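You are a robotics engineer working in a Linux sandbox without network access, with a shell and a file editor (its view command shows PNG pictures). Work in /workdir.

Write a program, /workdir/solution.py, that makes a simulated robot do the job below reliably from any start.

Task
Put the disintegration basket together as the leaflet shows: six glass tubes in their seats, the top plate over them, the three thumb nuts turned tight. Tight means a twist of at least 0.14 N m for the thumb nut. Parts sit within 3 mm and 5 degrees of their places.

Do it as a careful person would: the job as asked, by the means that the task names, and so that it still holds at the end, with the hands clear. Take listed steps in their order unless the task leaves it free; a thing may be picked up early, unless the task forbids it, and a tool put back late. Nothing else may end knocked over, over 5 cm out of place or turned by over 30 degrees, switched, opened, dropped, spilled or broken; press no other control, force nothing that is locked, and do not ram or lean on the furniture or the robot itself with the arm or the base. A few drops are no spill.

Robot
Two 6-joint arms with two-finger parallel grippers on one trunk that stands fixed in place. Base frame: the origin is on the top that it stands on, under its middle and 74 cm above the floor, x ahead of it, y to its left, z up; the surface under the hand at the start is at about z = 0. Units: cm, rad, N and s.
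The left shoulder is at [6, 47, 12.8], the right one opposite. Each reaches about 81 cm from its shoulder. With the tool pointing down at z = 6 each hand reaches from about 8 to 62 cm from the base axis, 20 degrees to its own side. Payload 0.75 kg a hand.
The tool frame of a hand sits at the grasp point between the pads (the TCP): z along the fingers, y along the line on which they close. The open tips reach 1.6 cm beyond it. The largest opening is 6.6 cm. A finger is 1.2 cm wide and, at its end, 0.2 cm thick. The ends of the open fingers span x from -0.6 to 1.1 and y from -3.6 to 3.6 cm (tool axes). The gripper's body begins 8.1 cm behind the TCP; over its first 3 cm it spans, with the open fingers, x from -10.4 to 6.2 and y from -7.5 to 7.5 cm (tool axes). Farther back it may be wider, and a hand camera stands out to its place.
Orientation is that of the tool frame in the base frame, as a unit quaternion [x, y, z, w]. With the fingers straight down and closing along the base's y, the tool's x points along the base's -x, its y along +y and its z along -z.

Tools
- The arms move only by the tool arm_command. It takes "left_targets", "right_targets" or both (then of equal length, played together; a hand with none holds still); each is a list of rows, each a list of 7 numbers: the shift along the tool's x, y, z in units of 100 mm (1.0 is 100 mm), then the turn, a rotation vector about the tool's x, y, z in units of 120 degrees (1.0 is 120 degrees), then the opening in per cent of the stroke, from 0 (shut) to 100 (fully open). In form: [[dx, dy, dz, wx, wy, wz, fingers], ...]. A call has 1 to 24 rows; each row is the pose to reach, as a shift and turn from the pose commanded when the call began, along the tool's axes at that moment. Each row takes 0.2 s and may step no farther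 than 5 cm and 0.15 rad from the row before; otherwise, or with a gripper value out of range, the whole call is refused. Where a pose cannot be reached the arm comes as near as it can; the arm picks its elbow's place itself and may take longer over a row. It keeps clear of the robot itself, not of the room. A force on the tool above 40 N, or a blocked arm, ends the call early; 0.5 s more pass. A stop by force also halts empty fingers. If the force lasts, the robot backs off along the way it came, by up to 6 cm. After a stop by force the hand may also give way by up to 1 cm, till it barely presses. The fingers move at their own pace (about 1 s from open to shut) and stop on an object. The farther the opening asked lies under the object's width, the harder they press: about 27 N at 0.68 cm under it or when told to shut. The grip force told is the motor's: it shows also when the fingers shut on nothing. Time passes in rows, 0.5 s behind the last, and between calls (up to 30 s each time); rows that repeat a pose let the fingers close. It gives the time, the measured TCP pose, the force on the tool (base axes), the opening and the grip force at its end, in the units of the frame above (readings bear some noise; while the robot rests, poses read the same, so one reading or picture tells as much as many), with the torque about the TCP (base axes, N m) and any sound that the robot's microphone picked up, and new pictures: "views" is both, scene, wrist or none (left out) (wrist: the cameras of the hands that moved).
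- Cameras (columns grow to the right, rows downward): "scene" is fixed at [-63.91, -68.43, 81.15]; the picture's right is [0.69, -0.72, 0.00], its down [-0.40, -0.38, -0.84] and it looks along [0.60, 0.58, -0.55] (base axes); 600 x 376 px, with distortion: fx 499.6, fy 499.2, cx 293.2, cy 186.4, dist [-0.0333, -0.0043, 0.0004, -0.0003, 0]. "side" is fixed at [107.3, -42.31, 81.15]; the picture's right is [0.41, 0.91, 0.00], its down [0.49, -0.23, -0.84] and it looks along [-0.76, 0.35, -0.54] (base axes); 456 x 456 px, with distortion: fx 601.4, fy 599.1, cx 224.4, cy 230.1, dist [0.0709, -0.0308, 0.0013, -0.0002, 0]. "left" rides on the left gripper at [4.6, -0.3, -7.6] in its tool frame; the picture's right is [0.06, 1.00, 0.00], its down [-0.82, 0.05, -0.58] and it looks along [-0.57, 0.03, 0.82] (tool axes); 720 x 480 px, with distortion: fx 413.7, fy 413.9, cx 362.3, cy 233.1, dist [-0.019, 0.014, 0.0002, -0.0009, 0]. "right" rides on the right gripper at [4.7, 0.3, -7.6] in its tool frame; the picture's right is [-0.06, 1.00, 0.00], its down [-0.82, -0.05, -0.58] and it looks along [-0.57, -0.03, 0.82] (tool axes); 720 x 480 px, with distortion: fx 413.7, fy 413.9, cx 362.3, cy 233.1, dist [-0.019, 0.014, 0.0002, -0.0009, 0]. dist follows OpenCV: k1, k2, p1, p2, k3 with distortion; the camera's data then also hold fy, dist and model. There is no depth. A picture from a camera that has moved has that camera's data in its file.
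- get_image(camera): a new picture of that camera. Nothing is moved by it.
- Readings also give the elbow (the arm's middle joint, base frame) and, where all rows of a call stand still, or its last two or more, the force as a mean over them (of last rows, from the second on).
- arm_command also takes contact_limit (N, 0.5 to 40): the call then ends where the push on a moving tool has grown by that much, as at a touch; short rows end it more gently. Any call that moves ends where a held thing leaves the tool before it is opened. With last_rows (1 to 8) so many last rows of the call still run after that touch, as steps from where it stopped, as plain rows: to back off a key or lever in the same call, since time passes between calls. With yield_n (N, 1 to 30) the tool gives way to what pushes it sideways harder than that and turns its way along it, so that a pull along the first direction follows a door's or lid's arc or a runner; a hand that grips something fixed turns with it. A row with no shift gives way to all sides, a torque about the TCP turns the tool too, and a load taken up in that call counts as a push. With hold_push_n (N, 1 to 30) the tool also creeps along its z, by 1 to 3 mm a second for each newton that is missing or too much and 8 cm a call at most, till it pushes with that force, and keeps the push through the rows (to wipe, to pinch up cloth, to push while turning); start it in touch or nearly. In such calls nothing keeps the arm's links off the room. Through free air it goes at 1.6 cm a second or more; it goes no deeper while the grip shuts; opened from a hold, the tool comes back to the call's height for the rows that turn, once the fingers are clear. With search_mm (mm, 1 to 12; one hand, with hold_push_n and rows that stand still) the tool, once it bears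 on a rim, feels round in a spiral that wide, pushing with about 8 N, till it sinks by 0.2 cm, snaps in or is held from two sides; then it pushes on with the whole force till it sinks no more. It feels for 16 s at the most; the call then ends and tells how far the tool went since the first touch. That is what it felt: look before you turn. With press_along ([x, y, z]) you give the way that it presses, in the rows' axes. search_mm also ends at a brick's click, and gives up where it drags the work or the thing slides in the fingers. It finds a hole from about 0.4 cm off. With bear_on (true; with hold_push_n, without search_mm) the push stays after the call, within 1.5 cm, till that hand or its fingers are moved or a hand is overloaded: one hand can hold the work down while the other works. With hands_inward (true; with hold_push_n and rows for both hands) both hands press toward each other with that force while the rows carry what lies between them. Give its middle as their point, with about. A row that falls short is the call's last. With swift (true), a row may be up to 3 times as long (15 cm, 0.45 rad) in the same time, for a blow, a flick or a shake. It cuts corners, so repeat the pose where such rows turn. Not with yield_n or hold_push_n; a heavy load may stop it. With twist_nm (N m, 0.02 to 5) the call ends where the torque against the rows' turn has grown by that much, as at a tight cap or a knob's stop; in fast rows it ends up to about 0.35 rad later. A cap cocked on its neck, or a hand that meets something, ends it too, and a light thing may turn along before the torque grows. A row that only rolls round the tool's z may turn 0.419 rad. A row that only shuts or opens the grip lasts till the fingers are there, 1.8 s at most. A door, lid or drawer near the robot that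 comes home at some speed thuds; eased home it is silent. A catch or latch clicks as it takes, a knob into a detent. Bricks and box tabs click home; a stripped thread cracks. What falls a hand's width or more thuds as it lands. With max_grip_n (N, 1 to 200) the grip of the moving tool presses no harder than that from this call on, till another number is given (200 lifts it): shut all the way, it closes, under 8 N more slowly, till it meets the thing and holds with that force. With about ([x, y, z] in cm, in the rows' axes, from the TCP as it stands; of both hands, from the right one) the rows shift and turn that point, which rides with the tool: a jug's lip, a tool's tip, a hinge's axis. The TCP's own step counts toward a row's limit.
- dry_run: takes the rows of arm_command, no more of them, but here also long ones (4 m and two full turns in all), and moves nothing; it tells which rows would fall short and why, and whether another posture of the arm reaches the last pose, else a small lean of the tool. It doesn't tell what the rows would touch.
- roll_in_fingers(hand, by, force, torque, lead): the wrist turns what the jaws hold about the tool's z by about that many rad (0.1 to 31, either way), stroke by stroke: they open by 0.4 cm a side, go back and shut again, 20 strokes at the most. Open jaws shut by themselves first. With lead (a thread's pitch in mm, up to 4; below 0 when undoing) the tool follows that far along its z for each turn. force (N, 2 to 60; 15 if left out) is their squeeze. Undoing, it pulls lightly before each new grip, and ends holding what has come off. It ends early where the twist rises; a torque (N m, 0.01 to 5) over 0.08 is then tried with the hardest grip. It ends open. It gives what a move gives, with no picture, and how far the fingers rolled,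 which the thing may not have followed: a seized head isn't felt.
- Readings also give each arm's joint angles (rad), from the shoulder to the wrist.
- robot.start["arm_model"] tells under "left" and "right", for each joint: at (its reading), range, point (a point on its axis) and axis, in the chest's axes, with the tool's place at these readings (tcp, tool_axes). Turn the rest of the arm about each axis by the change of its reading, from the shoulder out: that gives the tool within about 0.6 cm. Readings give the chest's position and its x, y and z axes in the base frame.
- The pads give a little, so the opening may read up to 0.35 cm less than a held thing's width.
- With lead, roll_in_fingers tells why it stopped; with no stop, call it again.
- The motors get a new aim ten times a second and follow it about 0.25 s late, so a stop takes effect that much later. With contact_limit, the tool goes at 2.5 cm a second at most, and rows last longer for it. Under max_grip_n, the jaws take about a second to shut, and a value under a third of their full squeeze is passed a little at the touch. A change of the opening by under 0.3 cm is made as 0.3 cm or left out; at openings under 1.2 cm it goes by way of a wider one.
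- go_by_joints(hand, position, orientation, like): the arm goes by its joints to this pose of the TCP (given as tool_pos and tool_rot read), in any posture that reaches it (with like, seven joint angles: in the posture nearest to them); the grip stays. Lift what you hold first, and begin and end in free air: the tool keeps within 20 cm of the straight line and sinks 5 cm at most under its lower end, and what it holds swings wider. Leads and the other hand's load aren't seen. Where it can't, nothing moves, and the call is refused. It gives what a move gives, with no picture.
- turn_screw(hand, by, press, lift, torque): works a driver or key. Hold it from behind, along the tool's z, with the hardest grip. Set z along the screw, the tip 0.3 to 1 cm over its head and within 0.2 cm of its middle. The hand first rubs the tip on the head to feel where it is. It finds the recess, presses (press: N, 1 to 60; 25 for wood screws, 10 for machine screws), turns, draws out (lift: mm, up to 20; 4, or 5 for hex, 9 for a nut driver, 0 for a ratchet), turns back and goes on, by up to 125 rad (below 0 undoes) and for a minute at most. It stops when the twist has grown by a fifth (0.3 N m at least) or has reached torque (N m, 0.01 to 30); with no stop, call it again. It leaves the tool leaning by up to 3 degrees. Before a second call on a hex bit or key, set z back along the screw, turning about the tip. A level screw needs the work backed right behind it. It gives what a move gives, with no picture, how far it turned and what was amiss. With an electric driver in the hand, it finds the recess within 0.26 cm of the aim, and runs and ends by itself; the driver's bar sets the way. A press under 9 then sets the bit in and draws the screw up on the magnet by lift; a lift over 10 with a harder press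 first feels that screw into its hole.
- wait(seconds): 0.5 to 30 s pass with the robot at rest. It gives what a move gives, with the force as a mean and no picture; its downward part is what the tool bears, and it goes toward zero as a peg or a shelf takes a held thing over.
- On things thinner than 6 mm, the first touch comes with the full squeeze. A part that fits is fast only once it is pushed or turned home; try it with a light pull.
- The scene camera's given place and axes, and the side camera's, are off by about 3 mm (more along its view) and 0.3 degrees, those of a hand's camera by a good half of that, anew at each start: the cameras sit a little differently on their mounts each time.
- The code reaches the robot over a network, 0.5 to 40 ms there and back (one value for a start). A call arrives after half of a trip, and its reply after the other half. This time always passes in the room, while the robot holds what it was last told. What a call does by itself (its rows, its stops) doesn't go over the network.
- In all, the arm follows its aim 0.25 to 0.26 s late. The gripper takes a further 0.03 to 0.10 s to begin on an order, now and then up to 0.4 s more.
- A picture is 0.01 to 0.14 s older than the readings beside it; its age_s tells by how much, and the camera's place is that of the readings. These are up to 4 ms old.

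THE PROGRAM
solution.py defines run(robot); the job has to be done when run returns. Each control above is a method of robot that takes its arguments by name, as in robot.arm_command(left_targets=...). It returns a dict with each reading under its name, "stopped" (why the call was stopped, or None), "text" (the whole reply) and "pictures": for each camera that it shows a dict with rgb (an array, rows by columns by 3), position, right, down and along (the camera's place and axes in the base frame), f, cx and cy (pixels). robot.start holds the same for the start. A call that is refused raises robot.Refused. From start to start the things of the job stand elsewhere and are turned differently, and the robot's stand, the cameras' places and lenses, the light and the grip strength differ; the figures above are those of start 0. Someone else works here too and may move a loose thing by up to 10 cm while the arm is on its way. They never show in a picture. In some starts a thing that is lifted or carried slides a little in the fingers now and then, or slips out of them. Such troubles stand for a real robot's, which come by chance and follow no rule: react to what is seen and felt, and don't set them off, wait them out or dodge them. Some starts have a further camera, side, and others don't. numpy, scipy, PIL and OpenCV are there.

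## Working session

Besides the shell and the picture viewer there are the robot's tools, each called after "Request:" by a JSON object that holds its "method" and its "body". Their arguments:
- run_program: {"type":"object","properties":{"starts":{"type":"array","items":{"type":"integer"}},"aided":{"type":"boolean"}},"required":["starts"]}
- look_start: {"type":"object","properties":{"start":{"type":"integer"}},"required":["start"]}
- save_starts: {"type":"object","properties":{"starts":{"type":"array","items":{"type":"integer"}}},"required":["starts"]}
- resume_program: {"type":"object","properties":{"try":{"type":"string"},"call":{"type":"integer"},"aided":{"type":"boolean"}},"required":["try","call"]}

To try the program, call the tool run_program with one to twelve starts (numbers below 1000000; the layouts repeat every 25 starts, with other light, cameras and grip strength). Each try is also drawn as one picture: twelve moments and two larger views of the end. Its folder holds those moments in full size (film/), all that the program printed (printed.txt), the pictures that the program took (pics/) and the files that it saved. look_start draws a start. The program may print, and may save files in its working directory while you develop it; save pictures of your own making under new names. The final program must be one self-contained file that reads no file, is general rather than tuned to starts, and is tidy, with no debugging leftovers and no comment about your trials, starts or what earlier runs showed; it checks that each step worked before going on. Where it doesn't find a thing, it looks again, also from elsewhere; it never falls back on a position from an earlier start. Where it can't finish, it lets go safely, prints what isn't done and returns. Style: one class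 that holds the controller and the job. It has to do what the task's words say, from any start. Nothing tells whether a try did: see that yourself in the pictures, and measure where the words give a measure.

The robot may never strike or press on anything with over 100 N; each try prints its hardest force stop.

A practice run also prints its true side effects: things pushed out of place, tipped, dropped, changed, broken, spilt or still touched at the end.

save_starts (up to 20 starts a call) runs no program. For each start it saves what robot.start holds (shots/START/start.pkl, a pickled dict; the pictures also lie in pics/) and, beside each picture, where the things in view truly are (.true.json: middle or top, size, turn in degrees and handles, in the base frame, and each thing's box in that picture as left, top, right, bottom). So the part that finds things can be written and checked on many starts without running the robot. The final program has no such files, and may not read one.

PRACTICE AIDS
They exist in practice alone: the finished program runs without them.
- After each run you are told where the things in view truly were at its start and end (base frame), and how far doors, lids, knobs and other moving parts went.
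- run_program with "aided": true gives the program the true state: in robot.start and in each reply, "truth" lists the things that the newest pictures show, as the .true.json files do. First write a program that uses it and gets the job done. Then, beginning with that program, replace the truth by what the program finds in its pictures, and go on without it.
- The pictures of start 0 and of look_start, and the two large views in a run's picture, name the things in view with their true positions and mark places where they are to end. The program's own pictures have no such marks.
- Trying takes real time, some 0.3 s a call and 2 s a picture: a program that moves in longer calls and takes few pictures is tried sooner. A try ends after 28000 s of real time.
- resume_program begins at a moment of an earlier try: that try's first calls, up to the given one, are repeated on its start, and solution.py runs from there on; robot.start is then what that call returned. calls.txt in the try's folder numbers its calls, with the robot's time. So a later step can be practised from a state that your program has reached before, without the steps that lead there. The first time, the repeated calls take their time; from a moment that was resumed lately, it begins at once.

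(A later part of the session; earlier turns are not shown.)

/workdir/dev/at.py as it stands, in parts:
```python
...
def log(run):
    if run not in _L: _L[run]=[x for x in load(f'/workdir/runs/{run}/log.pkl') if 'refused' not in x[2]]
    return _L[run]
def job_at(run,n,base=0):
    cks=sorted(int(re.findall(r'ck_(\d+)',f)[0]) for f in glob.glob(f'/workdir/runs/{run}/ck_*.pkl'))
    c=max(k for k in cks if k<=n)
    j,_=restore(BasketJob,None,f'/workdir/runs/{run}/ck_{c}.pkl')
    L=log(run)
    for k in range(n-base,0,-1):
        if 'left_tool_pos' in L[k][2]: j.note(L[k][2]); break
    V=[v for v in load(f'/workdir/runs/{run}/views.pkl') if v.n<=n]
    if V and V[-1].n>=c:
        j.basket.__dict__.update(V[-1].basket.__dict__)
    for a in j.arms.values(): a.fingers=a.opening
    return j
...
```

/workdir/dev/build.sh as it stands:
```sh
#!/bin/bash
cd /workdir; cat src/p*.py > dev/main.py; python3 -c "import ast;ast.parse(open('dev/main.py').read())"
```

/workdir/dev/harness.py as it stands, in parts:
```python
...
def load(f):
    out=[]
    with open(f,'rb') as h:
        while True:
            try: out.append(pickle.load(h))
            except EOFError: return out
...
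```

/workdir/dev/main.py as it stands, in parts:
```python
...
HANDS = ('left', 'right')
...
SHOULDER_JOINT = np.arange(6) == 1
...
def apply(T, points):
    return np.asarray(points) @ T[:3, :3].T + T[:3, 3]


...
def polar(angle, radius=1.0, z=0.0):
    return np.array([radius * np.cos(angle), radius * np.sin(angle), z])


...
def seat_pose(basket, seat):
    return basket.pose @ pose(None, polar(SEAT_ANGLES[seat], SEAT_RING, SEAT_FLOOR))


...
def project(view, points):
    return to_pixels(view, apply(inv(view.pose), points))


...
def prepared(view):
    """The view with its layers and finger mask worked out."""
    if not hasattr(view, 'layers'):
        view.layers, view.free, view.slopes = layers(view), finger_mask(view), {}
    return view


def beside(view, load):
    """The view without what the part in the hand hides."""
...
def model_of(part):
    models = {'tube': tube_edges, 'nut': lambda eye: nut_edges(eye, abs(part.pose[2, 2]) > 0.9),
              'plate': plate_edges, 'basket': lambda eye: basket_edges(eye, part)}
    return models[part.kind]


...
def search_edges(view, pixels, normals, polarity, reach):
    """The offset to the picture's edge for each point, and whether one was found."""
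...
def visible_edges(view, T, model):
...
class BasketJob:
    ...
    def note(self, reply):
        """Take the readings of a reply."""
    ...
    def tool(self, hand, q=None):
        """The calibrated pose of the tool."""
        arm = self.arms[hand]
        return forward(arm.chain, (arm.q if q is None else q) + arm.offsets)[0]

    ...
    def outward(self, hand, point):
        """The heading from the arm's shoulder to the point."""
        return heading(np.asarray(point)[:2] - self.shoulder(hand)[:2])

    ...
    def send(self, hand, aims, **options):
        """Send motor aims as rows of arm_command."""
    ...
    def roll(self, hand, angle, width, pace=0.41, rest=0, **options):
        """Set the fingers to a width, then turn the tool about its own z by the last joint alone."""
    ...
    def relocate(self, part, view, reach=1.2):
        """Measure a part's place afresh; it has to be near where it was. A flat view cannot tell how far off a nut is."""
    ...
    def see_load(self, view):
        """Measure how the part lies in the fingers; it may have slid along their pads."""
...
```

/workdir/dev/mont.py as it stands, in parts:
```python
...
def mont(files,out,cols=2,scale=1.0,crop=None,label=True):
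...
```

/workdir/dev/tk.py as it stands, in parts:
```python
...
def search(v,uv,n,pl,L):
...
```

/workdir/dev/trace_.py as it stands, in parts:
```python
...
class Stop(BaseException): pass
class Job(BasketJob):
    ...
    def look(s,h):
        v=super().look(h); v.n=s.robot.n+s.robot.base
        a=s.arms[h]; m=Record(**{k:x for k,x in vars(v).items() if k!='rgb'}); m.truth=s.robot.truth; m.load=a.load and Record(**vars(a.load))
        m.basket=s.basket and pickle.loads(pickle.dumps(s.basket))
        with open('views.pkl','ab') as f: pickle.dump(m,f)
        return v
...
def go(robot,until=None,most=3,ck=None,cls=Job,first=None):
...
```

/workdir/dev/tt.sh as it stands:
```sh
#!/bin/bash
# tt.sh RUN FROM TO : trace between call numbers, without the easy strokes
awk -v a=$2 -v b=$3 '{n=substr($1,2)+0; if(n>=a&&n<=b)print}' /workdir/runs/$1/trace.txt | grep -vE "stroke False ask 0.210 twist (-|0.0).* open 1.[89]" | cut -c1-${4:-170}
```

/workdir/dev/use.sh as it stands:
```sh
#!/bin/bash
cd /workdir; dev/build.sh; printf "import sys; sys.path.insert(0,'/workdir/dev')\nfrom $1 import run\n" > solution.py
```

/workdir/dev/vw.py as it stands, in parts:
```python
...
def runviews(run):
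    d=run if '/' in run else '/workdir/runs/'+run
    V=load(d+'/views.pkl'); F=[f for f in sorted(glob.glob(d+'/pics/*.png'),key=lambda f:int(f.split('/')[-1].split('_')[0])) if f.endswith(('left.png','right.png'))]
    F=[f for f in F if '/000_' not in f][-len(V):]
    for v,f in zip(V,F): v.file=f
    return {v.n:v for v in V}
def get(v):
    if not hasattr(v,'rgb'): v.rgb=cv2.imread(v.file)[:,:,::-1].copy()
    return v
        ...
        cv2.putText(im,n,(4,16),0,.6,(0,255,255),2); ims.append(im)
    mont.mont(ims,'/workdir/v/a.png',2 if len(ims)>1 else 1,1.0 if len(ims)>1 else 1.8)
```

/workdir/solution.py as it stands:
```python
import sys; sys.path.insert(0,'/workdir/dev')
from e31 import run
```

```bash
cd /workdir; grep -E "STEP|TROUBLE|SUNK|survey|found" runs/035_start0/trace.txt | cut -c1-150 | awk 'NR<=75'
```

```text
[38 52s] survey
[76 94s]   found 8 [('b', 18.7, 5.9, 4.6, 1.0), ('p', 24.1, -14.2, 3.1, 1.0), ('t', 19.8, 24.4, 4.7, 1.0), ('t', 10.6, 35.0, 3.9, 1.0), ('t', 14.8, 23
[76 94s] STEP 1 [] False set() set() cpu 14
[99 141s] STEP 2 [] False set() set() cpu 18
[127 192s] STEP 3 [] False set() set() cpu 21
[150 219s]   SUNK 0.10/0.78 calls 6 off [0.01 0.01] F [-2.1 13.3  2.8]
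[157 224s]   SUNK 0.05/0.78 calls 5 off [ 0.11 -0.02] F [-0.4  3.7  8. ]
[166 232s]   SUNK 0.08/0.78 calls 6 off [0.02 0.02] F [-0.8 -1.1  8. ]
[174 238s]   SUNK 0.04/0.78 calls 5 off [0.   0.03] F [-1.  -0.2  8. ]
[184 246s]   SUNK -0.00/0.78 calls 7 off [-0.    0.18] F [-0.9  3.6  5.8]
[194 255s]   SUNK 0.04/0.78 calls 6 off [-0.03  0.01] F [-1.1  3.9  4.6]
[202 261s]   SUNK 0.07/0.78 calls 6 off [0.01 0.03] F [-0.1  1.   6. ]
[210 268s]   SUNK 0.09/0.78 calls 6 off [ 0.04 -0.12] F [-1.1  1.3  6.7]
[221 277s]   SUNK 0.08/0.78 calls 8 off [0.04 0.13] F [-0.5 -1.3  5.7]
[231 285s]   SUNK 0.05/0.78 calls 6 off [ 0.03 -0.01] F [-1.   1.2  9.2]
[246 298s]   SUNK 0.01/0.78 calls 11 off [ 0.04 -0.14] F [ 0.2 -3.1  8.4]
[261 310s]   SUNK 0.04/0.78 calls 12 off [0.   0.02] F [0.2 3.3 5.5]
[263 314s] TROUBLE the tube does not go into its place ['next_tube:1843', 'insert_tube:1806', 'mate:1734']
[272 330s] survey
[321 394s]   found 8 [('b', 18.2, 1.5, 4.5, 1.0), ('p', 24.1, -14.2, 3.2, 1.0), ('t', 14.9, 23.6, 4.7, 1.0), ('t', 19.9, 24.4, 4.7, 1.0), ('t', 34.0, 
[321 394s] STEP 4 [0] False set() set() cpu 34
[349 429s]   SUNK 0.03/0.78 calls 10 off [ 0.05 -0.07] F [-0.9  4.4  7.7]
[359 437s]   SUNK 0.76/0.78 calls 8 off [-0.05  0.18] F [-2.9 10.7  1.8]
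[364 442s] STEP 5 [0, 4] False set() set() cpu 36
[393 475s]   SUNK -0.01/0.78 calls 10 off [0.06 0.  ] F [-2.8 10.2  4.9]
[412 491s]   SUNK 0.78/0.78 calls 15 off [-0.01  0.16] F [-4.3 12.2  2.1]
[417 496s] STEP 6 [0, 3, 4] False set() set() cpu 38
[439 522s]   SUNK -0.03/0.78 calls 5 off [ 0.04 -0.03] F [-2.2 10.3  7.2]
[452 533s]   SUNK -0.07/0.78 calls 11 off [ 0.01 -0.07] F [-1.3  6.1  8.2]
[462 541s]   SUNK -0.00/0.78 calls 7 off [-0.01  0.03] F [-1.3  1.5 10.2]
[469 547s]   SUNK 0.01/0.78 calls 5 off [ 0.09 -0.15] F [-2.9 12.9  6.1]
[481 557s]   SUNK 0.73/0.78 calls 9 off [-0.09  0.27] F [-3.   9.8 -0.2]
[486 562s] STEP 7 [0, 2, 3, 4] False set() set() cpu 40
[509 587s]   SUNK -0.00/0.78 calls 7 off [ 0.03 -0.13] F [-1.1  4.6 10.3]
[519 596s]   SUNK 0.70/0.78 calls 7 off [-0.12  0.23] F [-4.1 12.5 -1.3]
[524 600s] STEP 8 [0, 2, 3, 4, 5] False set() set() cpu 41
[549 628s]   SUNK 0.05/0.78 calls 10 off [-0.11  0.02] F [-3.1 12.1  8.9]
[565 641s]   SUNK -0.04/0.78 calls 13 off [ 0.05 -0.02] F [-2.7  8.6  6. ]
[575 649s]   SUNK -0.02/0.78 calls 8 off [ 0.01 -0.07] F [-3.4 11.2  8.5]
[593 665s]   SUNK -0.05/0.78 calls 16 off [ 0.06 -0.05] F [-3.  11.4  7.2]
[606 676s]   SUNK -0.04/0.78 calls 10 off [ 0.06 -0.  ] F [-2.   9.2  7.4]
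[615 683s]   SUNK -0.00/0.78 calls 6 off [ 0.04 -0.04] F [-2.9  8.1  8. ]
[628 694s]   SUNK 0.73/0.78 calls 11 off [-0.1   0.16] F [-2.7  9.9  3. ]
[633 698s] STEP 9 [0, 1, 2, 3, 4, 5] False set() set() cpu 43
[666 734s]   SUNK 1.61/1.60 calls 14 off [-0.11 -0.19] F [ -4.2 -16.6  -3.3]
[670 738s] STEP 10 [0, 1, 2, 3, 4, 5] True set() set() cpu 44
[695 765s]   SUNK 0.50/0.55 calls 6 off [ 0.03 -0.  ] F [-0.5 -4.3  4.1]
[700 769s] STEP 11 [0, 1, 2, 3, 4, 5] True {1} set() cpu 45
[871 1028s] STEP 12 [0, 1, 2, 3, 4, 5] True {1} {1} cpu 53
[894 1064s] STEP 13 [0, 1, 2, 3, 4, 5] True {1} {1} cpu 55
[900 1079s] STEP 14 [0, 1, 2, 3, 4, 5] True {1} {1} cpu 56
[928 1108s]   SUNK 0.56/0.55 calls 10 off [-0.06 -0.07] F [ -2.6 -11.1  -0.9]
[933 1112s] STEP 15 [0, 1, 2, 3, 4, 5] True {0, 1} {1} cpu 57
[1087 1354s] STEP 16 [0, 1, 2, 3, 4, 5] True {0, 1} {0, 1} cpu 63
[1087 1354s] TROUBLE a nut was not found ['next_nut:1865']
[1087 1354s] survey
[1136 1418s]   found 8 [('b', 18.8, 2.1, 4.5, 1.0), ('n', 33.5, -33.9, 0.6, 0.43)]
[1136 1418s] STEP 17 [0, 1, 2, 3, 4, 5] True {0, 1} {0, 1} cpu 68
[1159 1454s] STEP 18 [0, 1, 2, 3, 4, 5] True {0, 1} {0, 1} cpu 73
[1182 1490s] STEP 19 [0, 1, 2, 3, 4, 5] True {0, 1} {0, 1} cpu 79
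[1205 1526s] STEP 20 [0, 1, 2, 3, 4, 5] True {0, 1} {0, 1} cpu 84
[1228 1560s] STEP 21 [0, 1, 2, 3, 4, 5] True {0, 1} {0, 1} cpu 89
[1255 1600s] STEP 22 [0, 1, 2, 3, 4, 5] True {0, 1} {0, 1} cpu 94
[1278 1636s] STEP 23 [0, 1, 2, 3, 4, 5] True {0, 1} {0, 1} cpu 99
[1302 1674s] STEP 24 [0, 1, 2, 3, 4, 5] True {0, 1} {0, 1} cpu 101
[1331 1715s] STEP 25 [0, 1, 2, 3, 4, 5] True {0, 1} {0, 1} cpu 104
[1354 1751s] STEP 26 [0, 1, 2, 3, 4, 5] True {0, 1} {0, 1} cpu 106
[1380 1793s] STEP 27 [0, 1, 2, 3, 4, 5] True {0, 1} {0, 1} cpu 108
[1410 1827s]   SUNK 0.18/0.55 calls 13 off [-0.01 -0.1 ] F [ -6.2 -18.2   0.9]
[1427 1842s]   SUNK 0.20/0.55 calls 12 off [-0.03  0.03] F [ 5.7 14.3 13.7]
[1436 1849s]   SUNK 0.22/0.55 calls 6 off [ 0.04 -0.05] F [-1.1 -6.1  5.4]
[1447 1858s]   SUNK 0.06/0.55 calls 8 off [-0.04 -0.02] F [-0.1 -0.5  4.5]
[1458 1868s]   SUNK -0.33/0.55 calls 8 off [-0.01 -0.08] F [-2.  -7.3  0.6]
[1460 1870s] TROUBLE the nut does not go into its place ['next_nut:1882', 'put_nut_on:1891', 'mate:1734']
[1469 1888s] survey
```

```bash
cd /workdir; dev/tt.sh 035_start0 76 166 190; dev/tt.sh 035_start0 310 364 190; grep -E "SUNK" runs/034_start0/trace.txt | cut -c1-100 | head -8
```

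```text
[76 94s]   found 8 [('b', 18.7, 5.9, 4.6, 1.0), ('p', 24.1, -14.2, 3.1, 1.0), ('t', 19.8, 24.4, 4.7, 1.0), ('t', 10.6, 35.0, 3.9, 1.0), ('t', 14.8, 23.8, 4.7, 1.0), ('t', 17.8, 30.9, 4.7, 1.
[76 94s] STEP 1 [] False set() set() cpu 14
[76 94s]  stand_tube tube
[80 109s]   see tube [16.62 10.17  2.48] d [-0.23 -0.03  0.01 -0.09] 0.84/62 err [-0.04 -0.12 -0.01] t81
[80 109s]  take tube z [ 0.29  0.07 -0.96] o 3.9 c 0.1
[82 114s]   see tube [16.66 10.15  2.39] d [-0.58  0.06 -0.02 -0.04] 0.94/31 err [ 0.05 -0.12  0.01] t81
[89 121s]   grip left 0.00 -> 2.38 [16.45 10.92  3.28]
[91 123s]   held tube [-0.86 -0.07  1.11] [ 0.98 -0.    0.2 ] 0.79 err [-0.11 -0.28 -0.16] t81
[91 123s]  set_down
[94 134s]   held tube [-0.67  0.    1.2 ] [ 0.98 -0.01  0.22] 0.77 err [ 0.18  0.   -0.34] t1
[96 138s]   press lag [ 0.   -0.06 -0.03] F [2.3 5.9 3. ]
[98 140s]   grip left 3.38 -> 3.39 [ 4.72 17.59  7.18]
[99 141s] STEP 2 [] False set() set() cpu 18
[99 141s]  shift_basket
[103 154s]   see basket [18.73  5.92 -0.04] d [ 0.01  0.03  0.02 -0.04] 0.95/192 err [-0.18 -0.18 -0.06] t0
[109 161s]   grip left 0.00 -> 0.73 [22.52  6.98  7.14]
[112 165s]   press lag [ 0.06 -0.03  0.15] F [ 0.2 -0.8  2. ]
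[114 167s]   grip left 1.93 -> 1.93 [21.91  2.51  7.3 ]
[126 188s]   see basket [18.19  1.5  -0.05] d [ 0.13  0.02 -0.03 -0.07] 0.93/326 err [-0.21 -0.2  -0.07] t0
[127 192s] STEP 3 [] False set() set() cpu 21
[127 192s]  take tube z [-0.06  0.24 -0.97] o 3.9 c -2.2
[129 196s]   see tube [10.64 35.04  0.  ] d [-0.    0.04  0.04  0.  ] 0.97/80 err [ 0.24 -0.06 -0.02] t0
[135 201s]   grip left 0.00 -> 2.35 [10.87 34.5   7.68]
[137 203s]   held tube [-1.55 -0.08  7.54] [ 0.28  0.01 -0.96] 0.88 err [ 0.27 -0.19 -0.02] t2
[137 203s]  mate
[139 208s]   held tube [-1.45 -0.22  7.56] [ 0.27  0.03 -0.96] 0.93 err [-0.3  -0.18 -0.1 ] t1
[139 208s]   see basket [18.18  1.5  -0.08] d [-0.03 -0.01  0.   -0.03] 0.93/183 err [-0.22 -0.2  -0.1 ] t0
[144 213s]   held tube [-1.43 -0.26  7.56] [ 0.26  0.04 -0.96] 0.93 err [-0.36 -0.19 -0.09] t1
[144 213s]   see basket [18.22  1.51 -0.02] d [0.   0.04 0.   0.06] 0.99/145 err [-0.18 -0.2  -0.04] t0
[150 219s]   SUNK 0.10/0.78 calls 6 off [0.01 0.01] F [-2.1 13.3  2.8]
[152 220s]   held tube [-1.39 -0.32  7.57] [ 0.26  0.04 -0.97] 0.89 err [-0.31 -0.2  -0.09] t1
[152 220s]   see basket [18.19  1.48 -0.04] d [-0.01 -0.03 -0.02 -0.02] 0.97/149 err [-0.2  -0.22 -0.06] t0
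[157 224s]   SUNK 0.05/0.78 calls 5 off [ 0.11 -0.02] F [-0.4  3.7  8. ]
[160 226s]   held tube [-1.39 -0.4   7.56] [ 0.26  0.05 -0.96] 0.85 err [-0.34 -0.18 -0.04] t2
[160 226s]   see basket [18.21  1.47 -0.03] d [ 0.01  0.01 -0.01  0.  ] 0.99/146 err [-0.19 -0.23 -0.06] t0
[166 232s]   SUNK 0.08/0.78 calls 6 off [0.02 0.02] F [-0.8 -1.1  8. ]
[320 390s]   see basket [18.18  1.49 -0.05] d [ 0.03  0.01 -0.02 -0.07] 0.93/326 err [-0.22 -0.21 -0.07] t0
[321 394s]   found 8 [('b', 18.2, 1.5, 4.5, 1.0), ('p', 24.1, -14.2, 3.2, 1.0), ('t', 14.9, 23.6, 4.7, 1.0), ('t', 19.9, 24.4, 4.7, 1.0), ('t', 34.0, 16.1, 3.9, 1.0), ('t', 24.1, 25.1, 4.7, 
[321 394s] STEP 4 [0] False set() set() cpu 34
[321 394s]  take tube z [ 0. -0. -1.] o 3.9 c -2.3
[323 402s]   see tube [14.87 23.77  0.76] d [-0.   -0.07  0.14 -0.04] 0.93/111 err [ 0.06 -0.13 -0.07] t0
[329 407s]   grip left 0.00 -> 2.38 [15.06 23.53  8.59]
[331 409s]   held tube [ 0.36 -0.1   7.73] [-0.    0.02 -1.  ] 0.98 err [ 0.01 -0.04  0.07] t1
[331 409s]  mate
[333 414s]   held tube [ 0.36 -0.13  7.74] [-0.    0.02 -1.  ] 0.98 err [-0.27 -0.24 -0.03] t1
[333 414s]   see basket [18.16  1.51 -0.03] d [ 0.01 -0.02  0.02  0.01] 0.92/165 err [-0.24 -0.19 -0.06] t0
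[339 420s]   held tube [ 0.37 -0.11  7.74] [-0.    0.02 -1.  ] 1.00 err [-0.22 -0.19 -0.06] t0
[339 420s]   see basket [18.22  1.47 -0.03] d [ 0.1   0.06 -0.04  0.  ] 0.83/115 err [-0.19 -0.23 -0.05] t0
[349 429s]   SUNK 0.03/0.78 calls 10 off [ 0.05 -0.07] F [-0.9  4.4  7.7]
[351 430s]   held tube [ 0.37 -0.1   7.73] [-0.    0.01 -1.  ] 0.95 err [-0.24 -0.26 -0.1 ] t0
[351 430s]   see basket [18.19  1.47 -0.05] d [ 0.02 -0.03 -0.   -0.02] 0.83/116 err [-0.21 -0.24 -0.08] t0
[359 437s]   SUNK 0.76/0.78 calls 8 off [-0.05  0.18] F [-2.9 10.7  1.8]
[360 437s]   held tube [ 0.33 -0.11  7.74] [ 0.    0.02 -1.  ] 0.95 err [-0.18 -0.28 -0.08] t2
[360 437s]   see basket [18.23  1.47 -0.1 ] d [ 0.04  0.04  0.   -0.05] 0.72/104 err [-0.17 -0.24 -0.13] t0
[362 440s]   grip left 3.08 -> 3.09 [18.93 -1.44  8.1 ]
[364 442s]   see basket [18.2   1.49 -0.05] d [ 0.23 -0.03  0.02  0.06] 0.88/201 err [-0.19 -0.22 -0.07] t0
[364 442s] STEP 5 [0, 4] False set() set() cpu 36
[364 442s]  take tube z [ 0. -0. -1.] o 3.9 c -2.1
[155 227s]   SUNK 0.81/0.78 calls 10 off [-0.03  0.07] F [-2.6 12.9  2.6]
[181 258s]   SUNK -0.02/0.78 calls 5 off [ 0.04 -0.02] F [-2.5 10.8  5.9]
[192 267s]   SUNK -0.02/0.78 calls 8 off [-0.05 -0.14] F [-4.  14.1  6.1]
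[202 276s]   SUNK -0.06/0.78 calls 7 off [ 0.   -0.03] F [-3.3 13.7  4.6]
[215 286s]   SUNK -0.02/0.78 calls 10 off [-0.02 -0.06] F [-1.8  7.3  6.7]
[229 298s]   SUNK 0.04/0.78 calls 11 off [-0.02 -0.03] F [ 1.4 -2.2  9.1]
[242 309s]   SUNK 0.03/0.78 calls 9 off [0.08 0.05] F [-0.9  5.9  8.1]
[255 320s]   SUNK 0.76/0.78 calls 11 off [0.06 0.3 ] F [-2.  10.   0.1]
```

```bash
cd /workdir; cat > dev/mates.py <<'E'
import sys,glob,re
for d in sorted(x for p in sys.argv[1:] for x in glob.glob(f'/workdir/runs/{p}_start*')):
    out=[]; kind='?'; n=None
    for l in open(d+'/trace.txt'):
        if m:=re.search(r' take (\w+) z \[(.*?)\]',l): kind=m[1][0]+('~' if float(m[2].split()[2])>-.99 else '')
        if '  mate' in l: out.append([kind,0,''])
        if 'SUNK' in l: out[-1][1]+=1
        if 'TROUBLE' in l and ('mate' in l or 'insert_tube' in l or 'put_nut_on' in l) and out: out[-1][2]='!'
    print(d[14:],' '.join(f'{k}{n}{e}' for k,n,e in out))
E
python3 dev/mates.py 034 035; grep -E "STEP|TROUBLE|found" runs/035_start18/trace.txt | cut -c1-170; grep -E "TROUBLE" runs/035_start1[03]/trace.txt | cut -c14-200
```

```text
034_start0 t~1 t7 t7 t1 t1 t2 p3 n1 n1
034_start1 t1 t1 t1 t1 t1 t1 p1 n2 n1 n1
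034_start10 t1 t5 t1 t1 t1 t1 p1 n~0! n~1 n2
034_start13 t1 t1 t1 t3 t1 t1 p1 n8! n2 n~2
034_start14 t3 t1 t1 t~6 t1 t1 p5 n1 n1 n1
034_start17 t1 t5 t1 t4 t1 t1 p1 n1 n1 n1
034_start18 t1 t1 t1 t5 t1 t2 p2 n1
034_start22 t3 t6 t1 t6! t5 t1 p1 n1 n2 n1
035_start0 t~12! t2 t2 t5 t2 t7 p1 n1 n1 n5! n5! n1
035_start10 t1 t1 t1 t1 t1 t1 p1 n~1 n~2
035_start13 t1 t1 t1 t1 t1 t1 p1 n3 n0! n~1
035_start18 t12! t4 t12 t7 t3! t2 t1 p2 n5! n1
[76 96s]   found 8 [('b', 20.8, -0.6, 4.6, 1.0), ('p', 23.1, -19.2, 3.1, 1.0), ('t', 20.6, 23.8, 4.7, 1.0), ('t', 16.8, 15.2, 4.7, 1.0), ('t', 24.1, 12.7, 3.9, 1.0), ('t'
[76 96s] STEP 1 [] False set() set() cpu 13
[241 256s] TROUBLE the tube does not go into its place ['next_tube:1843', 'insert_tube:1806', 'mate:1734']
[299 337s]   found 8 [('b', 20.8, -0.6, 4.6, 1.0), ('p', 23.2, -19.2, 3.1, 1.0), ('t', 13.8, 34.3, 3.9, 1.0), ('t', 8.6, 10.5, 3.9, 1.0), ('t', 24.2, 12.7, 3.9, 1.0), ('t
[299 337s] STEP 2 [] False set() set() cpu 26
[364 405s] STEP 3 [4] False set() set() cpu 28
[527 553s] STEP 4 [3, 4] False set() set() cpu 31
[635 654s] STEP 5 [2, 3, 4] False set() set() cpu 33
[700 720s] TROUBLE a tube does not stand in its seat ['next_tube:1843', 'insert_tube:1813']
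[750 789s]   found 8 [('b', 20.7, -0.3, 4.6, 1.0), ('p', 23.1, -19.2, 3.1, 1.0), ('t', 8.6, 24.7, 1.3, 0.0), ('t', 30.4, 21.0, 1.0, -0.01), ('n', 23.8, -30.8, 1.4, 0.4600
[750 789s] STEP 6 [0, 2, 3, 4] False set() set() cpu 43
[772 828s] STEP 7 [0, 2, 3, 4] False set() set() cpu 46
[820 877s] STEP 8 [0, 2, 3, 4, 5] False set() set() cpu 47
[826 886s] TROUBLE the tube is not where it was ['next_tube:1845', 'stand_tube:1825', 'turn_upright:1696', 'take:1626', 'reach_for:1612', 'relocate:1552']
[876 956s]   found 8 [('b', 20.7, -0.3, 4.6, 1.0), ('p', 23.3, -19.2, 3.2, 1.0), ('t', 30.3, 21.0, 1.0, -0.01), ('n', 23.8, -30.8, 1.4, 0.46000000834465027), ('n', 9.8, -
[876 956s] STEP 9 [0, 2, 3, 4, 5] False set() set() cpu 59
[901 994s] STEP 10 [0, 2, 3, 4, 5] False set() set() cpu 62
[931 1029s] STEP 11 [0, 1, 2, 3, 4, 5] False set() set() cpu 63
[971 1071s] STEP 12 [0, 1, 2, 3, 4, 5] True set() set() cpu 63
[1044 1137s] TROUBLE the nut does not go into its place ['next_nut:1882', 'put_nut_on:1891', 'mate:1734']
[1102 1217s]   found 8 [('b', 20.7, -0.3, 4.6, 1.0), ('n', 8.1, -15.4, 0.6, 0.41999998688697815), ('n', 10.0, -31.5, 0.6, 0.4099999964237213), ('n', 21.2, -37.0, 0.6, 0.3
[1102 1217s] STEP 13 [0, 1, 2, 3, 4, 5] True set() set() cpu 70
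[1132 1249s] STEP 14 [0, 1, 2, 3, 4, 5] True {0} set() cpu 71
[1190 1340s] TROUBLE the basket has slipped out of the fork ['tighten:1965', 'screw:1996']
t10/trace.txt:[767 1066s] TROUBLE the fingers missed the nut ['next_nut:1883', 'turn_upright:1696', 'take:1630']
t10/trace.txt:[823 1149s] TROUBLE a nut was not found ['next_nut:1865']
t10/trace.txt:[879 1230s] TROUBLE a nut was not found ['next_nut:1865']
t10/trace.txt:[935 1312s] TROUBLE a nut was not found ['next_nut:1865']
t10/trace.txt:[1012 1424s] TROUBLE the fingers missed the nut ['next_nut:1883', 'turn_upright:1696', 'take:1630']
t13/trace.txt:[435 523s] TROUBLE there is no room for both hands ['tighten:1954']
t13/trace.txt:[513 638s] TROUBLE there is no room for both hands ['tighten:1954']
t13/trace.txt:[743 980s] TROUBLE stopped in row 11 (right hand): the held thing left the tool; the commanded pose is now the measured one ['next_nut:1882', 'put_nut_on:1891', 'mate:1721',
t13/trace.txt:[868 1153s] TROUBLE there is no room for both hands ['tighten:1954']
t13/trace.txt:[1091 1488s] TROUBLE a nut was not found ['next_nut:1865']
```

```bash
cd /workdir/dev; grep -l search_mm *.py; cat > d12.py <<'E'
import sys,re; sys.path.insert(0,'/workdir/dev')
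from vw import *
class J(BasketJob):
    def __init__(s): s.arms={h:Record() for h in HANDS}
out=[]
for d in sorted(x for p in sys.argv[1:] for x in glob.glob(f'/workdir/runs/{p}_start*')):
    V=runviews(d); row=[]
    for l in open(d+'/trace.txt'):
        m=re.match(r'\[(\d+) .*SUNK (\S+)/0.78',l)
        if m and float(m[2])>.45:
            v=get(V[min(k for k in V if k>int(m[1]))]); j=J(); a=j.arms[v.hand]; a.load=v.load; a.opening=v.opening; b=v.basket
            try: j.see_load(v); j.relocate(b,v)
            except Trouble: continue
            T=v.tool@v.load.held; seat=min(range(6),key=lambda k:norm((seat_pose(b,k)-T)[:3,3]))
            miss=(T-seat_pose(b,seat))[:3,3]; mt=v.tool[:3,:3].T@(miss*(1,1,0))
            row.append('%5.2f %5.2f %5.2f|'%(mt[0],mt[1],miss[2])); 
            for x in ('rgb','layers','free','slopes'): v.__dict__.pop(x,None)
    print(d[14:].ljust(12),*row)
E
python3 d12.py 034 035
```

```text
034_start0   -0.02  0.06  0.03| -0.08 -0.12  0.02|  0.01 -0.01  0.06|  0.08 -0.06  0.08| -0.02 -0.07  0.02|  0.03 -0.03  0.07|
034_start1   -0.00  0.11  0.00|  0.01  0.03  0.02|  0.00  0.01  0.07|  0.00  0.02  0.05| -0.01  0.03  0.06|  0.02  0.06  0.06|
034_start10   0.00  0.05  0.02| -0.06  0.02  0.05|  0.07 -0.04  0.11|  0.04  0.05  0.11|  0.06  0.04 -0.02|  0.02  0.01  0.06|
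034_start13   0.03  0.03  0.02| -0.09  0.04  0.09| -0.01 -0.04  0.04|  0.05 -0.06  0.07| -0.06  0.02  0.09|  0.00 -0.04  0.07|
034_start14   0.01 -0.03  0.03|  0.10  0.01  0.04|  0.03  0.01  0.03| -0.05  0.19  0.11|  0.04 -0.04  0.03|  0.02  0.00  0.05|
034_start17   0.03 -0.03  0.07|  0.04 -0.03  0.01|  0.03 -0.02  0.02| -0.01 -0.05  0.02| -0.09  0.01  0.01|  0.03 -0.00  0.01|
034_start18   0.01 -0.02  0.03| -0.10 -0.02  0.02|  0.02 -0.01  0.02|  0.03 -0.05  0.09|  0.02  0.08  0.04|  0.01  0.04  0.00|
034_start22  -0.06  0.01  0.04| -0.01 -0.06  0.05| -0.12  0.03  0.01|  0.02  0.07  0.07| -0.12 -0.02 -0.04|  0.02  0.13  0.04|
035_start0    0.03 -0.05  0.06|  0.02 -0.05  0.02|  0.03  0.00  0.01|  0.14 -0.02  0.18|  0.02 -0.07  0.08|
035_start10   0.01 -0.00  0.03|  0.00 -0.03  0.03| -0.09  0.02  0.02|  0.07  0.01  0.08|  0.02  0.04  0.02| -0.03  0.03  0.03|
035_start13   0.05  0.02  0.09|  0.12  0.05 -0.06|  0.09  0.05  0.09|  0.04  0.06  0.07|  0.03  0.01  0.04| -0.10  0.01  0.01|
035_start18   0.05  0.02  0.15|  0.10 -0.01  0.23| -0.03 -0.02  0.11|  0.05 -0.03  0.05| -0.07  0.02  0.02|  0.02  0.02  0.05|
```

```bash
cd /workdir/dev; cat > d13.py <<'E'
import sys,re; sys.path.insert(0,'/workdir/dev')
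from vw import *
import at
R=[]
for d in sorted(x for p in sys.argv[1:] for x in glob.glob(f'/workdir/runs/{p}_start*')):
    V=runviews(d); run=d[14:]; L=at.log(run); j=None; tube=0
    for l in open(d+'/trace.txt'):
        if '  mate' in l: tube+=1
        m=re.match(r'\[(\d+) .*SUNK (\S+)/0.78 calls (\d+)',l)
        if not m: continue
        n,c=int(m[1]),int(m[3]); j=j or at.job_at(run,n)
        after=V[min(k for k in V if k>n)]; before=V[max(k for k in V if k<=n-c)]
        h=after.hand; held=after.load.held if after.load else None
        if held is None or before.load is None: continue
        b=after.basket; P=[]
        for k in range(n-c,n+1):
            if h+'_tool_pos' in L[k][2]: j.note(L[k][2]); T=j.tool(h)@held; P.append(T[:3,3])
        seat=min(range(6),key=lambda k:norm((seat_pose(b,k)-T)[:3,3])); S=seat_pose(b,seat)[:3,3]
        P=np.array(P)-S; above=[p for p in P if p[2]>.78+.12]; p=above[-1]
        rad=polar(j.outward(h,S)); p=p-rad*(p[2]-.78)*.25; p[2]=0
        Tt=j.tool(h); ax=T[:3,2]
        R.append(dict(run=run,tube=tube,ok=float(m[2])>.45,p=p,tool=Tt[:3,:3].T@p,rad=np.array([p@rad,np.cross(rad,p)[2]]),tilt=Tt[:3,:3].T@(ax*(1,1,0)),n=n,view=before.n))
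pickle.dump(R,open('sinks.pkl','wb'))
runs=sorted({r['run'] for r in R}); ims=[]
for run in runs:
    im=np.full((300,300,3),255,np.uint8); cv2.putText(im,run,(4,14),0,.5,(0,0,0),1); cv2.circle(im,(150,150),60,(200,200,200),1); cv2.drawMarker(im,(150,150),(150,150,150))
    for r in R:
        if r['run']==run: cv2.putText(im,str(r['tube']),(int(146+600*r['tool'][1]),int(154-600*r['tool'][0])),0,.5,(0,160,0) if r['ok'] else (0,0,255),2 if r['ok'] else 1)
    ims.append(im)
mont.mont(ims,'/workdir/v/a.png',4,1)
E
python3 d13.py 034 035
```

```text
Traceback (most recent call last):
  File "/workdir/dev/d13.py", line 19, in <module>
    P=np.array(P)-S; above=[p for p in P if p[2]>.78+.12]; p=above[-1]
                                                             ~~~~~^^^^
IndexError: list index out of range
```

View /workdir/v/a.png

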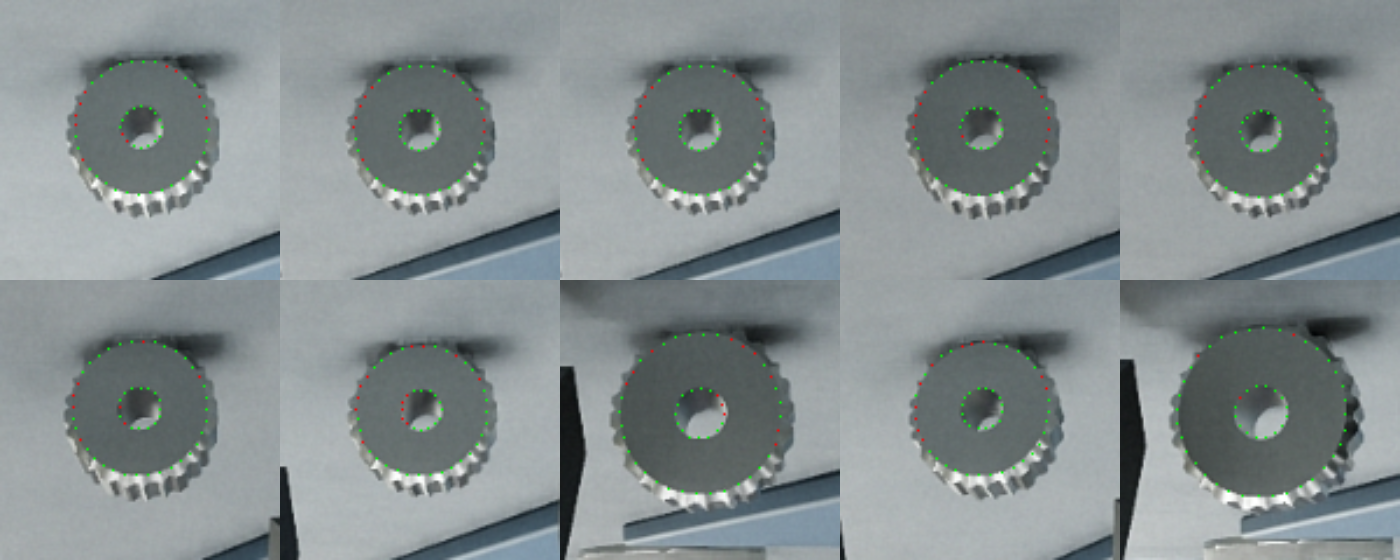

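```bash
cd /workdir/dev; sed -i 's/above=\[p for p in P if p\[2\]>.78+.12\]; p=above\[-1\]/above=[p for p in P if p[2]>.78+.12] or [P[0]]; p=above[-1]/' d13.py; python3 d13.py 034 035 && echo ok
```

```text
ok
```

View /workdir/v/a.png

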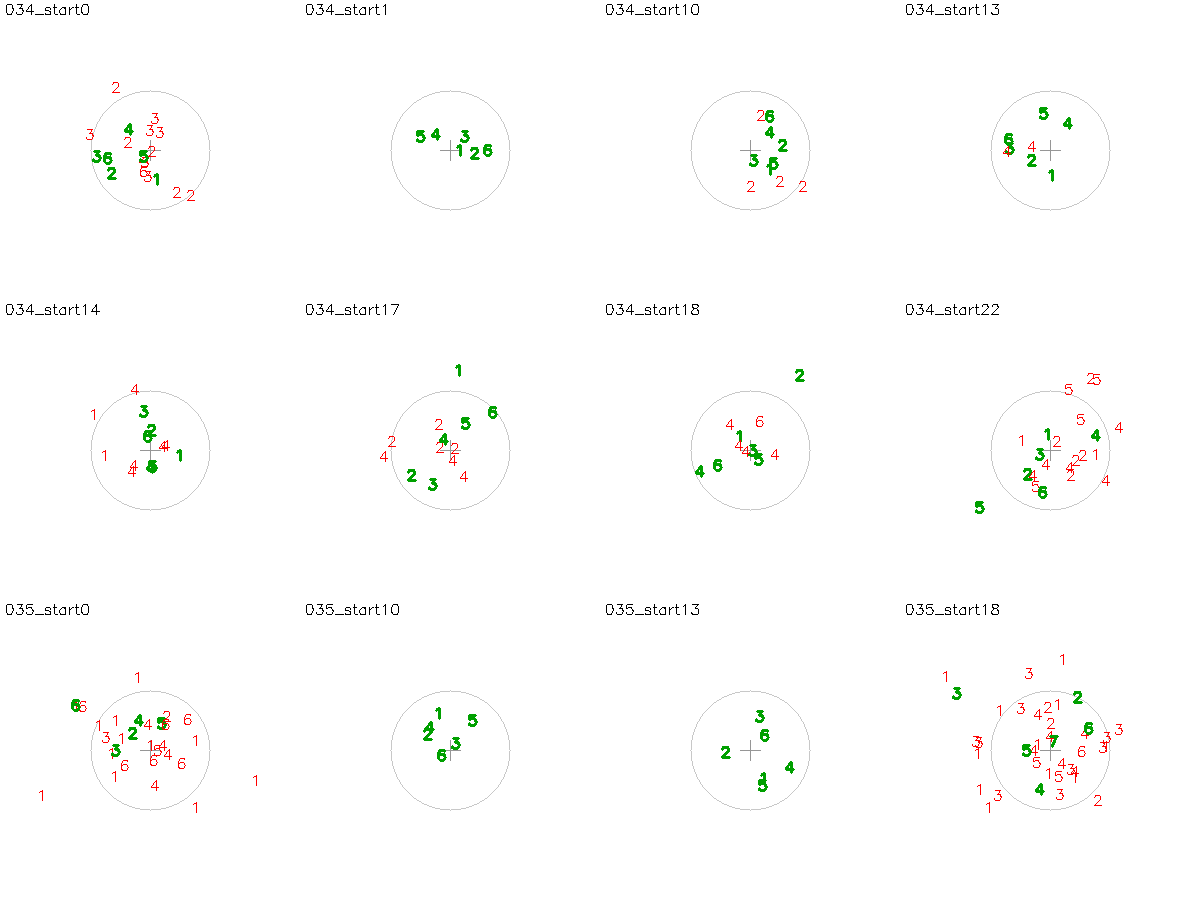

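```bash
cd /workdir; dev/tt.sh 035_start18 76 170 150 | grep -v "see basket"; cat > dev/d14.py <<'E'
import sys; sys.path.insert(0,'/workdir/dev')
from vw import *
class J(BasketJob):
    def __init__(s): s.arms={h:Record() for h in HANDS}
ims=[]
for a in sys.argv[1:]:
    run,n=a.split(':'); V=runviews(run); v=get(V[max(k for k in V if k<=int(n))])
    j=J(); A=j.arms[v.hand]; A.load=v.load; A.opening=v.opening; b=v.basket; j.see_load(v); j.relocate(b,v)
    T=v.tool@v.load.held; c=project(v,T[None,:3,3])[0].astype(int); S=4; w=60
    x0,y0=max(c[0]-w-15,0),max(c[1]-w,0); im=cv2.resize(v.rgb[y0:y0+2*w,x0:x0+2*w+30,::-1],None,fx=S,fy=S,interpolation=cv2.INTER_CUBIC)
    for vv,P,m in ((v,T,tube_edges),(beside(v,v.load),b.pose,model_of(b))):
        M,E,px,nn=visible_edges(prepared(vv),P,m); off,ok=search_edges(vv,px,nn,E[:,9],3)
        for p,g in zip(px,ok&(abs(off)<1.5)): cv2.circle(im,tuple((((p-(x0,y0))+.5)*S).astype(int)),1,(0,255,0) if g else (0,0,255),-1)
    cv2.putText(im,a,(4,16),0,.6,(0,255,255),2); ims.append(im)
mont.mont(ims,'/workdir/v/a.png',2,1)
E
python3 dev/d14.py 035_start18:97 035_start18:130 035_start0:144 035_start0:212
```

```text
[76 96s]   found 8 [('b', 20.8, -0.6, 4.6, 1.0), ('p', 23.1, -19.2, 3.1, 1.0), ('t', 20.6, 23.8, 4.7, 1.0), ('t', 16.8, 15.2, 4.7, 1.0), ('t', 24.1, 1
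[76 96s] STEP 1 [] False set() set() cpu 13
[76 96s]  take tube z [ 0. -0. -1.] o 3.9 c -2.2
[78 107s]   see tube [20.58 23.89  0.74] d [ 0.   -0.01  0.11 -0.06] 0.91/112 err [ 0.38 -0.11 -0.09] t0
[88 116s]   grip left 0.00 -> 2.38 [20.77 23.62  8.53]
[90 118s]   held tube [ 0.42 -0.08  7.68] [ 0.    0.01 -1.  ] 0.94 err [ 0.35 -0.08  0.01] t1
[90 118s]  mate
[92 123s]   held tube [ 0.42 -0.14  7.68] [ 0.    0.02 -1.  ] 0.98 err [ 0.2  -0.22  0.02] t1
[98 129s]   held tube [ 0.41 -0.11  7.69] [ 0.    0.02 -1.  ] 0.91 err [ 0.12 -0.18 -0.02] t0
[106 137s]   SUNK -0.03/0.78 calls 8 off [-0.02 -0.07] F [-4.2 16.3  3.2]
[108 138s]   held tube [ 0.41 -0.1   7.69] [ 0.    0.01 -1.  ] 0.93 err [ 0.13 -0.22 -0.05] t0
[114 144s]   SUNK 0.06/0.78 calls 6 off [-0.04 -0.03] F [-1.6  5.3  5.7]
[117 146s]   held tube [ 0.41 -0.09  7.69] [ 0.    0.01 -1.  ] 0.89 err [ 0.07 -0.21 -0.08] t0
[127 155s]   SUNK -0.05/0.78 calls 10 off [-0.01  0.01] F [-5.8 15.6  1.3]
[130 157s]   held tube [ 0.42 -0.09  7.68] [ 0.    0.01 -1.  ] 0.91 err [ 0.11 -0.25  0.  ] t0
[138 164s]   SUNK -0.02/0.78 calls 8 off [ 0.04 -0.04] F [ 0.8 -0.8  7.3]
[140 165s]   held tube [ 0.42 -0.08  7.68] [ 0.    0.01 -1.  ] 0.95 err [ 0.11 -0.2   0.05] t0
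[153 177s]   SUNK -0.01/0.78 calls 13 off [-0.02 -0.11] F [ 0.5 -1.7  7.3]
[156 179s]   held tube [ 0.42 -0.06  7.68] [ 0.    0.01 -1.  ] 0.93 err [ 0.14 -0.21 -0.03] t0
```

View /workdir/v/a.png

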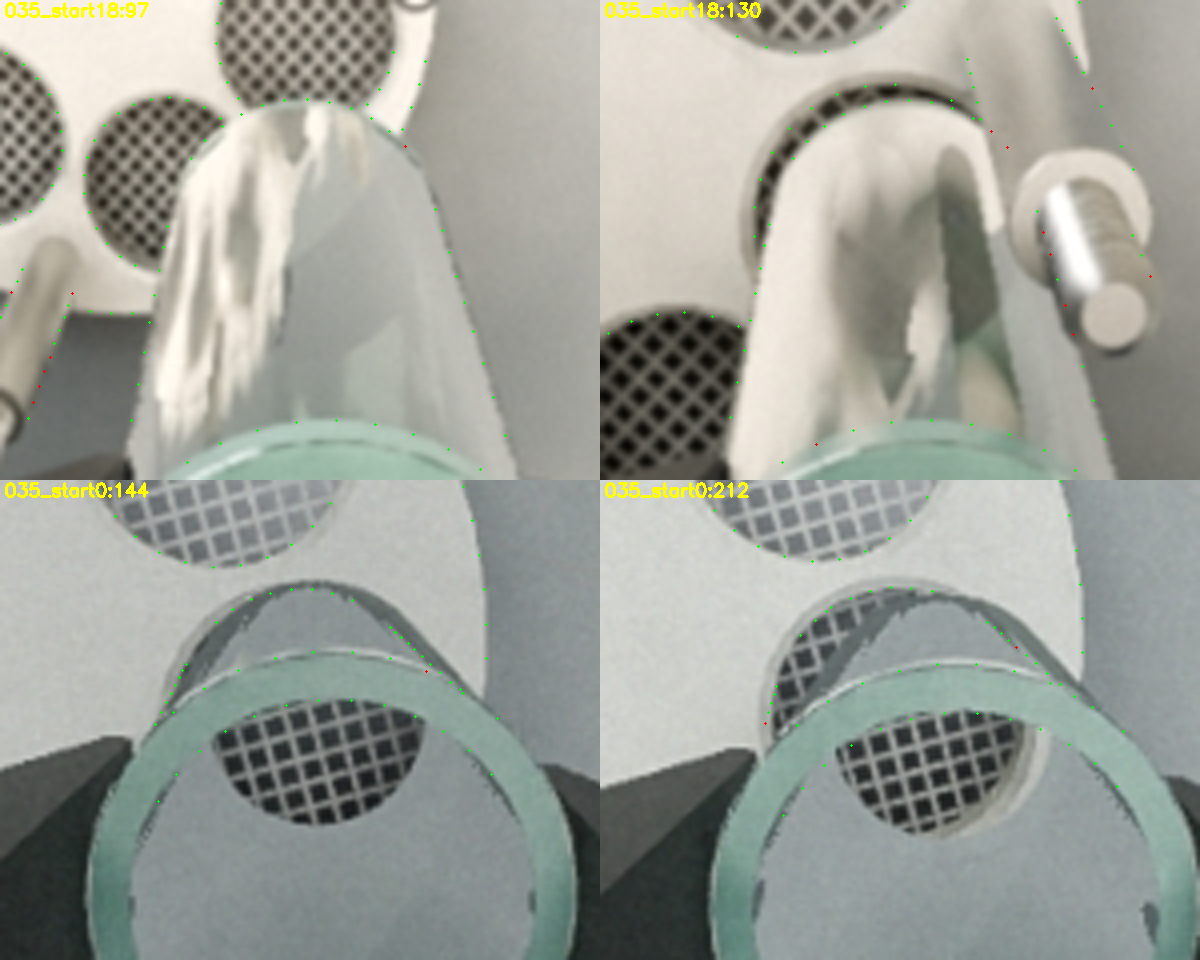

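```bash
cd /workdir; cat > dev/e32.py <<'E'
from trace_ import *
class K(Job):
    cnt=0
    def sink(s,h,goal,point,depth):
        r=super().sink(h,goal,point,depth); a=s.arms[h]
        def st(tag):
            p=apply(s.tool(h),point)-apply(goal,point); s.log('    ',tag,'sunk %.2f'%-p[2],'off',p[:2],'F',a.force); return -p[2]
        if r<.4:
            v=s.look(h); s.see_load(v); s.relocate(s.basket,v); T=v.tool@a.load.held
            seat=min(range(6),key=lambda k:norm((seat_pose(s.basket,k)-T)[:3,3])); s.log('     seen miss',(T-seat_pose(s.basket,seat))[:3,3],'axis',T[:3,2])
            for ang in (.12,-.24,.24,-.12):
                s.roll(h,ang,0,.12,1)
                if st('roll')>.3: break
            else:
                for k in range(2):
                    s.send(h,[a.aim+SHOULDER_JOINT*.006]*2)
                    if st('deeper')>.3: break
        K.cnt+=1
        if K.cnt>=8: raise Stop()
        return 0 if r>.4 else r
def run(robot): go(robot,most=0,ck='/workdir/runs/035_start18/ck_76.pkl',cls=K)
E
dev/use.sh e32
```

```text
(no output)
```

Request:
{"method": "resume_program", "body": {"try": "runs/035_start18", "call": 76, "aided": true}}

```text
start 18: the program ran to its end; ended at 212 s after 124 calls; force stops 0; side effects: db tube1 is still touched; picture: runs/036_start18/film.png
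truly, at the start (base frame, cm): basket frame middle [20.6, -0.5, 4.6], turned -14.0 degrees; basket tube middle [13.4, 34.4, 3.9], turned 34.0 degrees; basket tube middle [20.2, 24.0, 4.7], turned -152.0 degrees; basket tube middle [16.6, 15.2, 4.7], turned -173.0 degrees; basket tube middle [29.9, 21.3, 1.2], turned -90.0 degrees; basket tube middle [8.2, 24.9, 1.3], turned -86.0 degrees; basket tube middle [23.8, 13.0, 3.9], turned -53.0 degrees; basket top plate middle [23.0, -19.0, 3.2], turned 58.0 degrees; thumb nut middle [10.1, -31.0, 0.6], turned -5.0 degrees; thumb nut middle [21.6, -36.5, 0.6], turned 63.0 degrees; thumb nut middle [23.8, -30.4, 1.4], turned -140.0 degrees; basket leaflet middle [43.0, 6.1, 13.3], turned -92.0 degrees; basket tube holder middle [20.0, 23.5, 1.0], turned -90.0 degrees; top plate holder middle [21.2, -24.7, 0.4], turned -88.0 degrees
truly, at the end (base frame, cm): basket frame middle [19.9, 1.6, 4.6], turned -16.0 degrees; basket tube middle [13.4, 34.4, 3.9], turned 34.0 degrees; basket tube middle [20.6, -1.3, 4.3], turned -90.0 degrees; basket tube middle [16.6, 15.2, 4.7], turned -173.0 degrees; basket tube middle [29.9, 21.3, 1.2], turned -90.0 degrees; basket tube middle [8.2, 24.9, 1.3], turned -86.0 degrees; basket tube middle [23.8, 13.0, 3.9], turned -53.0 degrees; basket top plate middle [23.0, -19.0, 3.2], turned 58.0 degrees; thumb nut middle [10.1, -31.0, 0.6], turned -5.0 degrees; thumb nut middle [21.6, -36.5, 0.6], turned 63.0 degrees; thumb nut middle [23.8, -30.4, 1.4], turned -140.0 degrees; basket leaflet middle [43.0, 6.1, 13.3], turned -92.0 degrees; top plate holder middle [21.2, -24.7, 0.4], turned -88.0 degrees; basket tube holder middle [20.0, 23.5, 1.0], turned -90.0 degrees
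END (0, False, set(), set()) troubles 0 calls 124 sim 212 real 123 cpu 2
```

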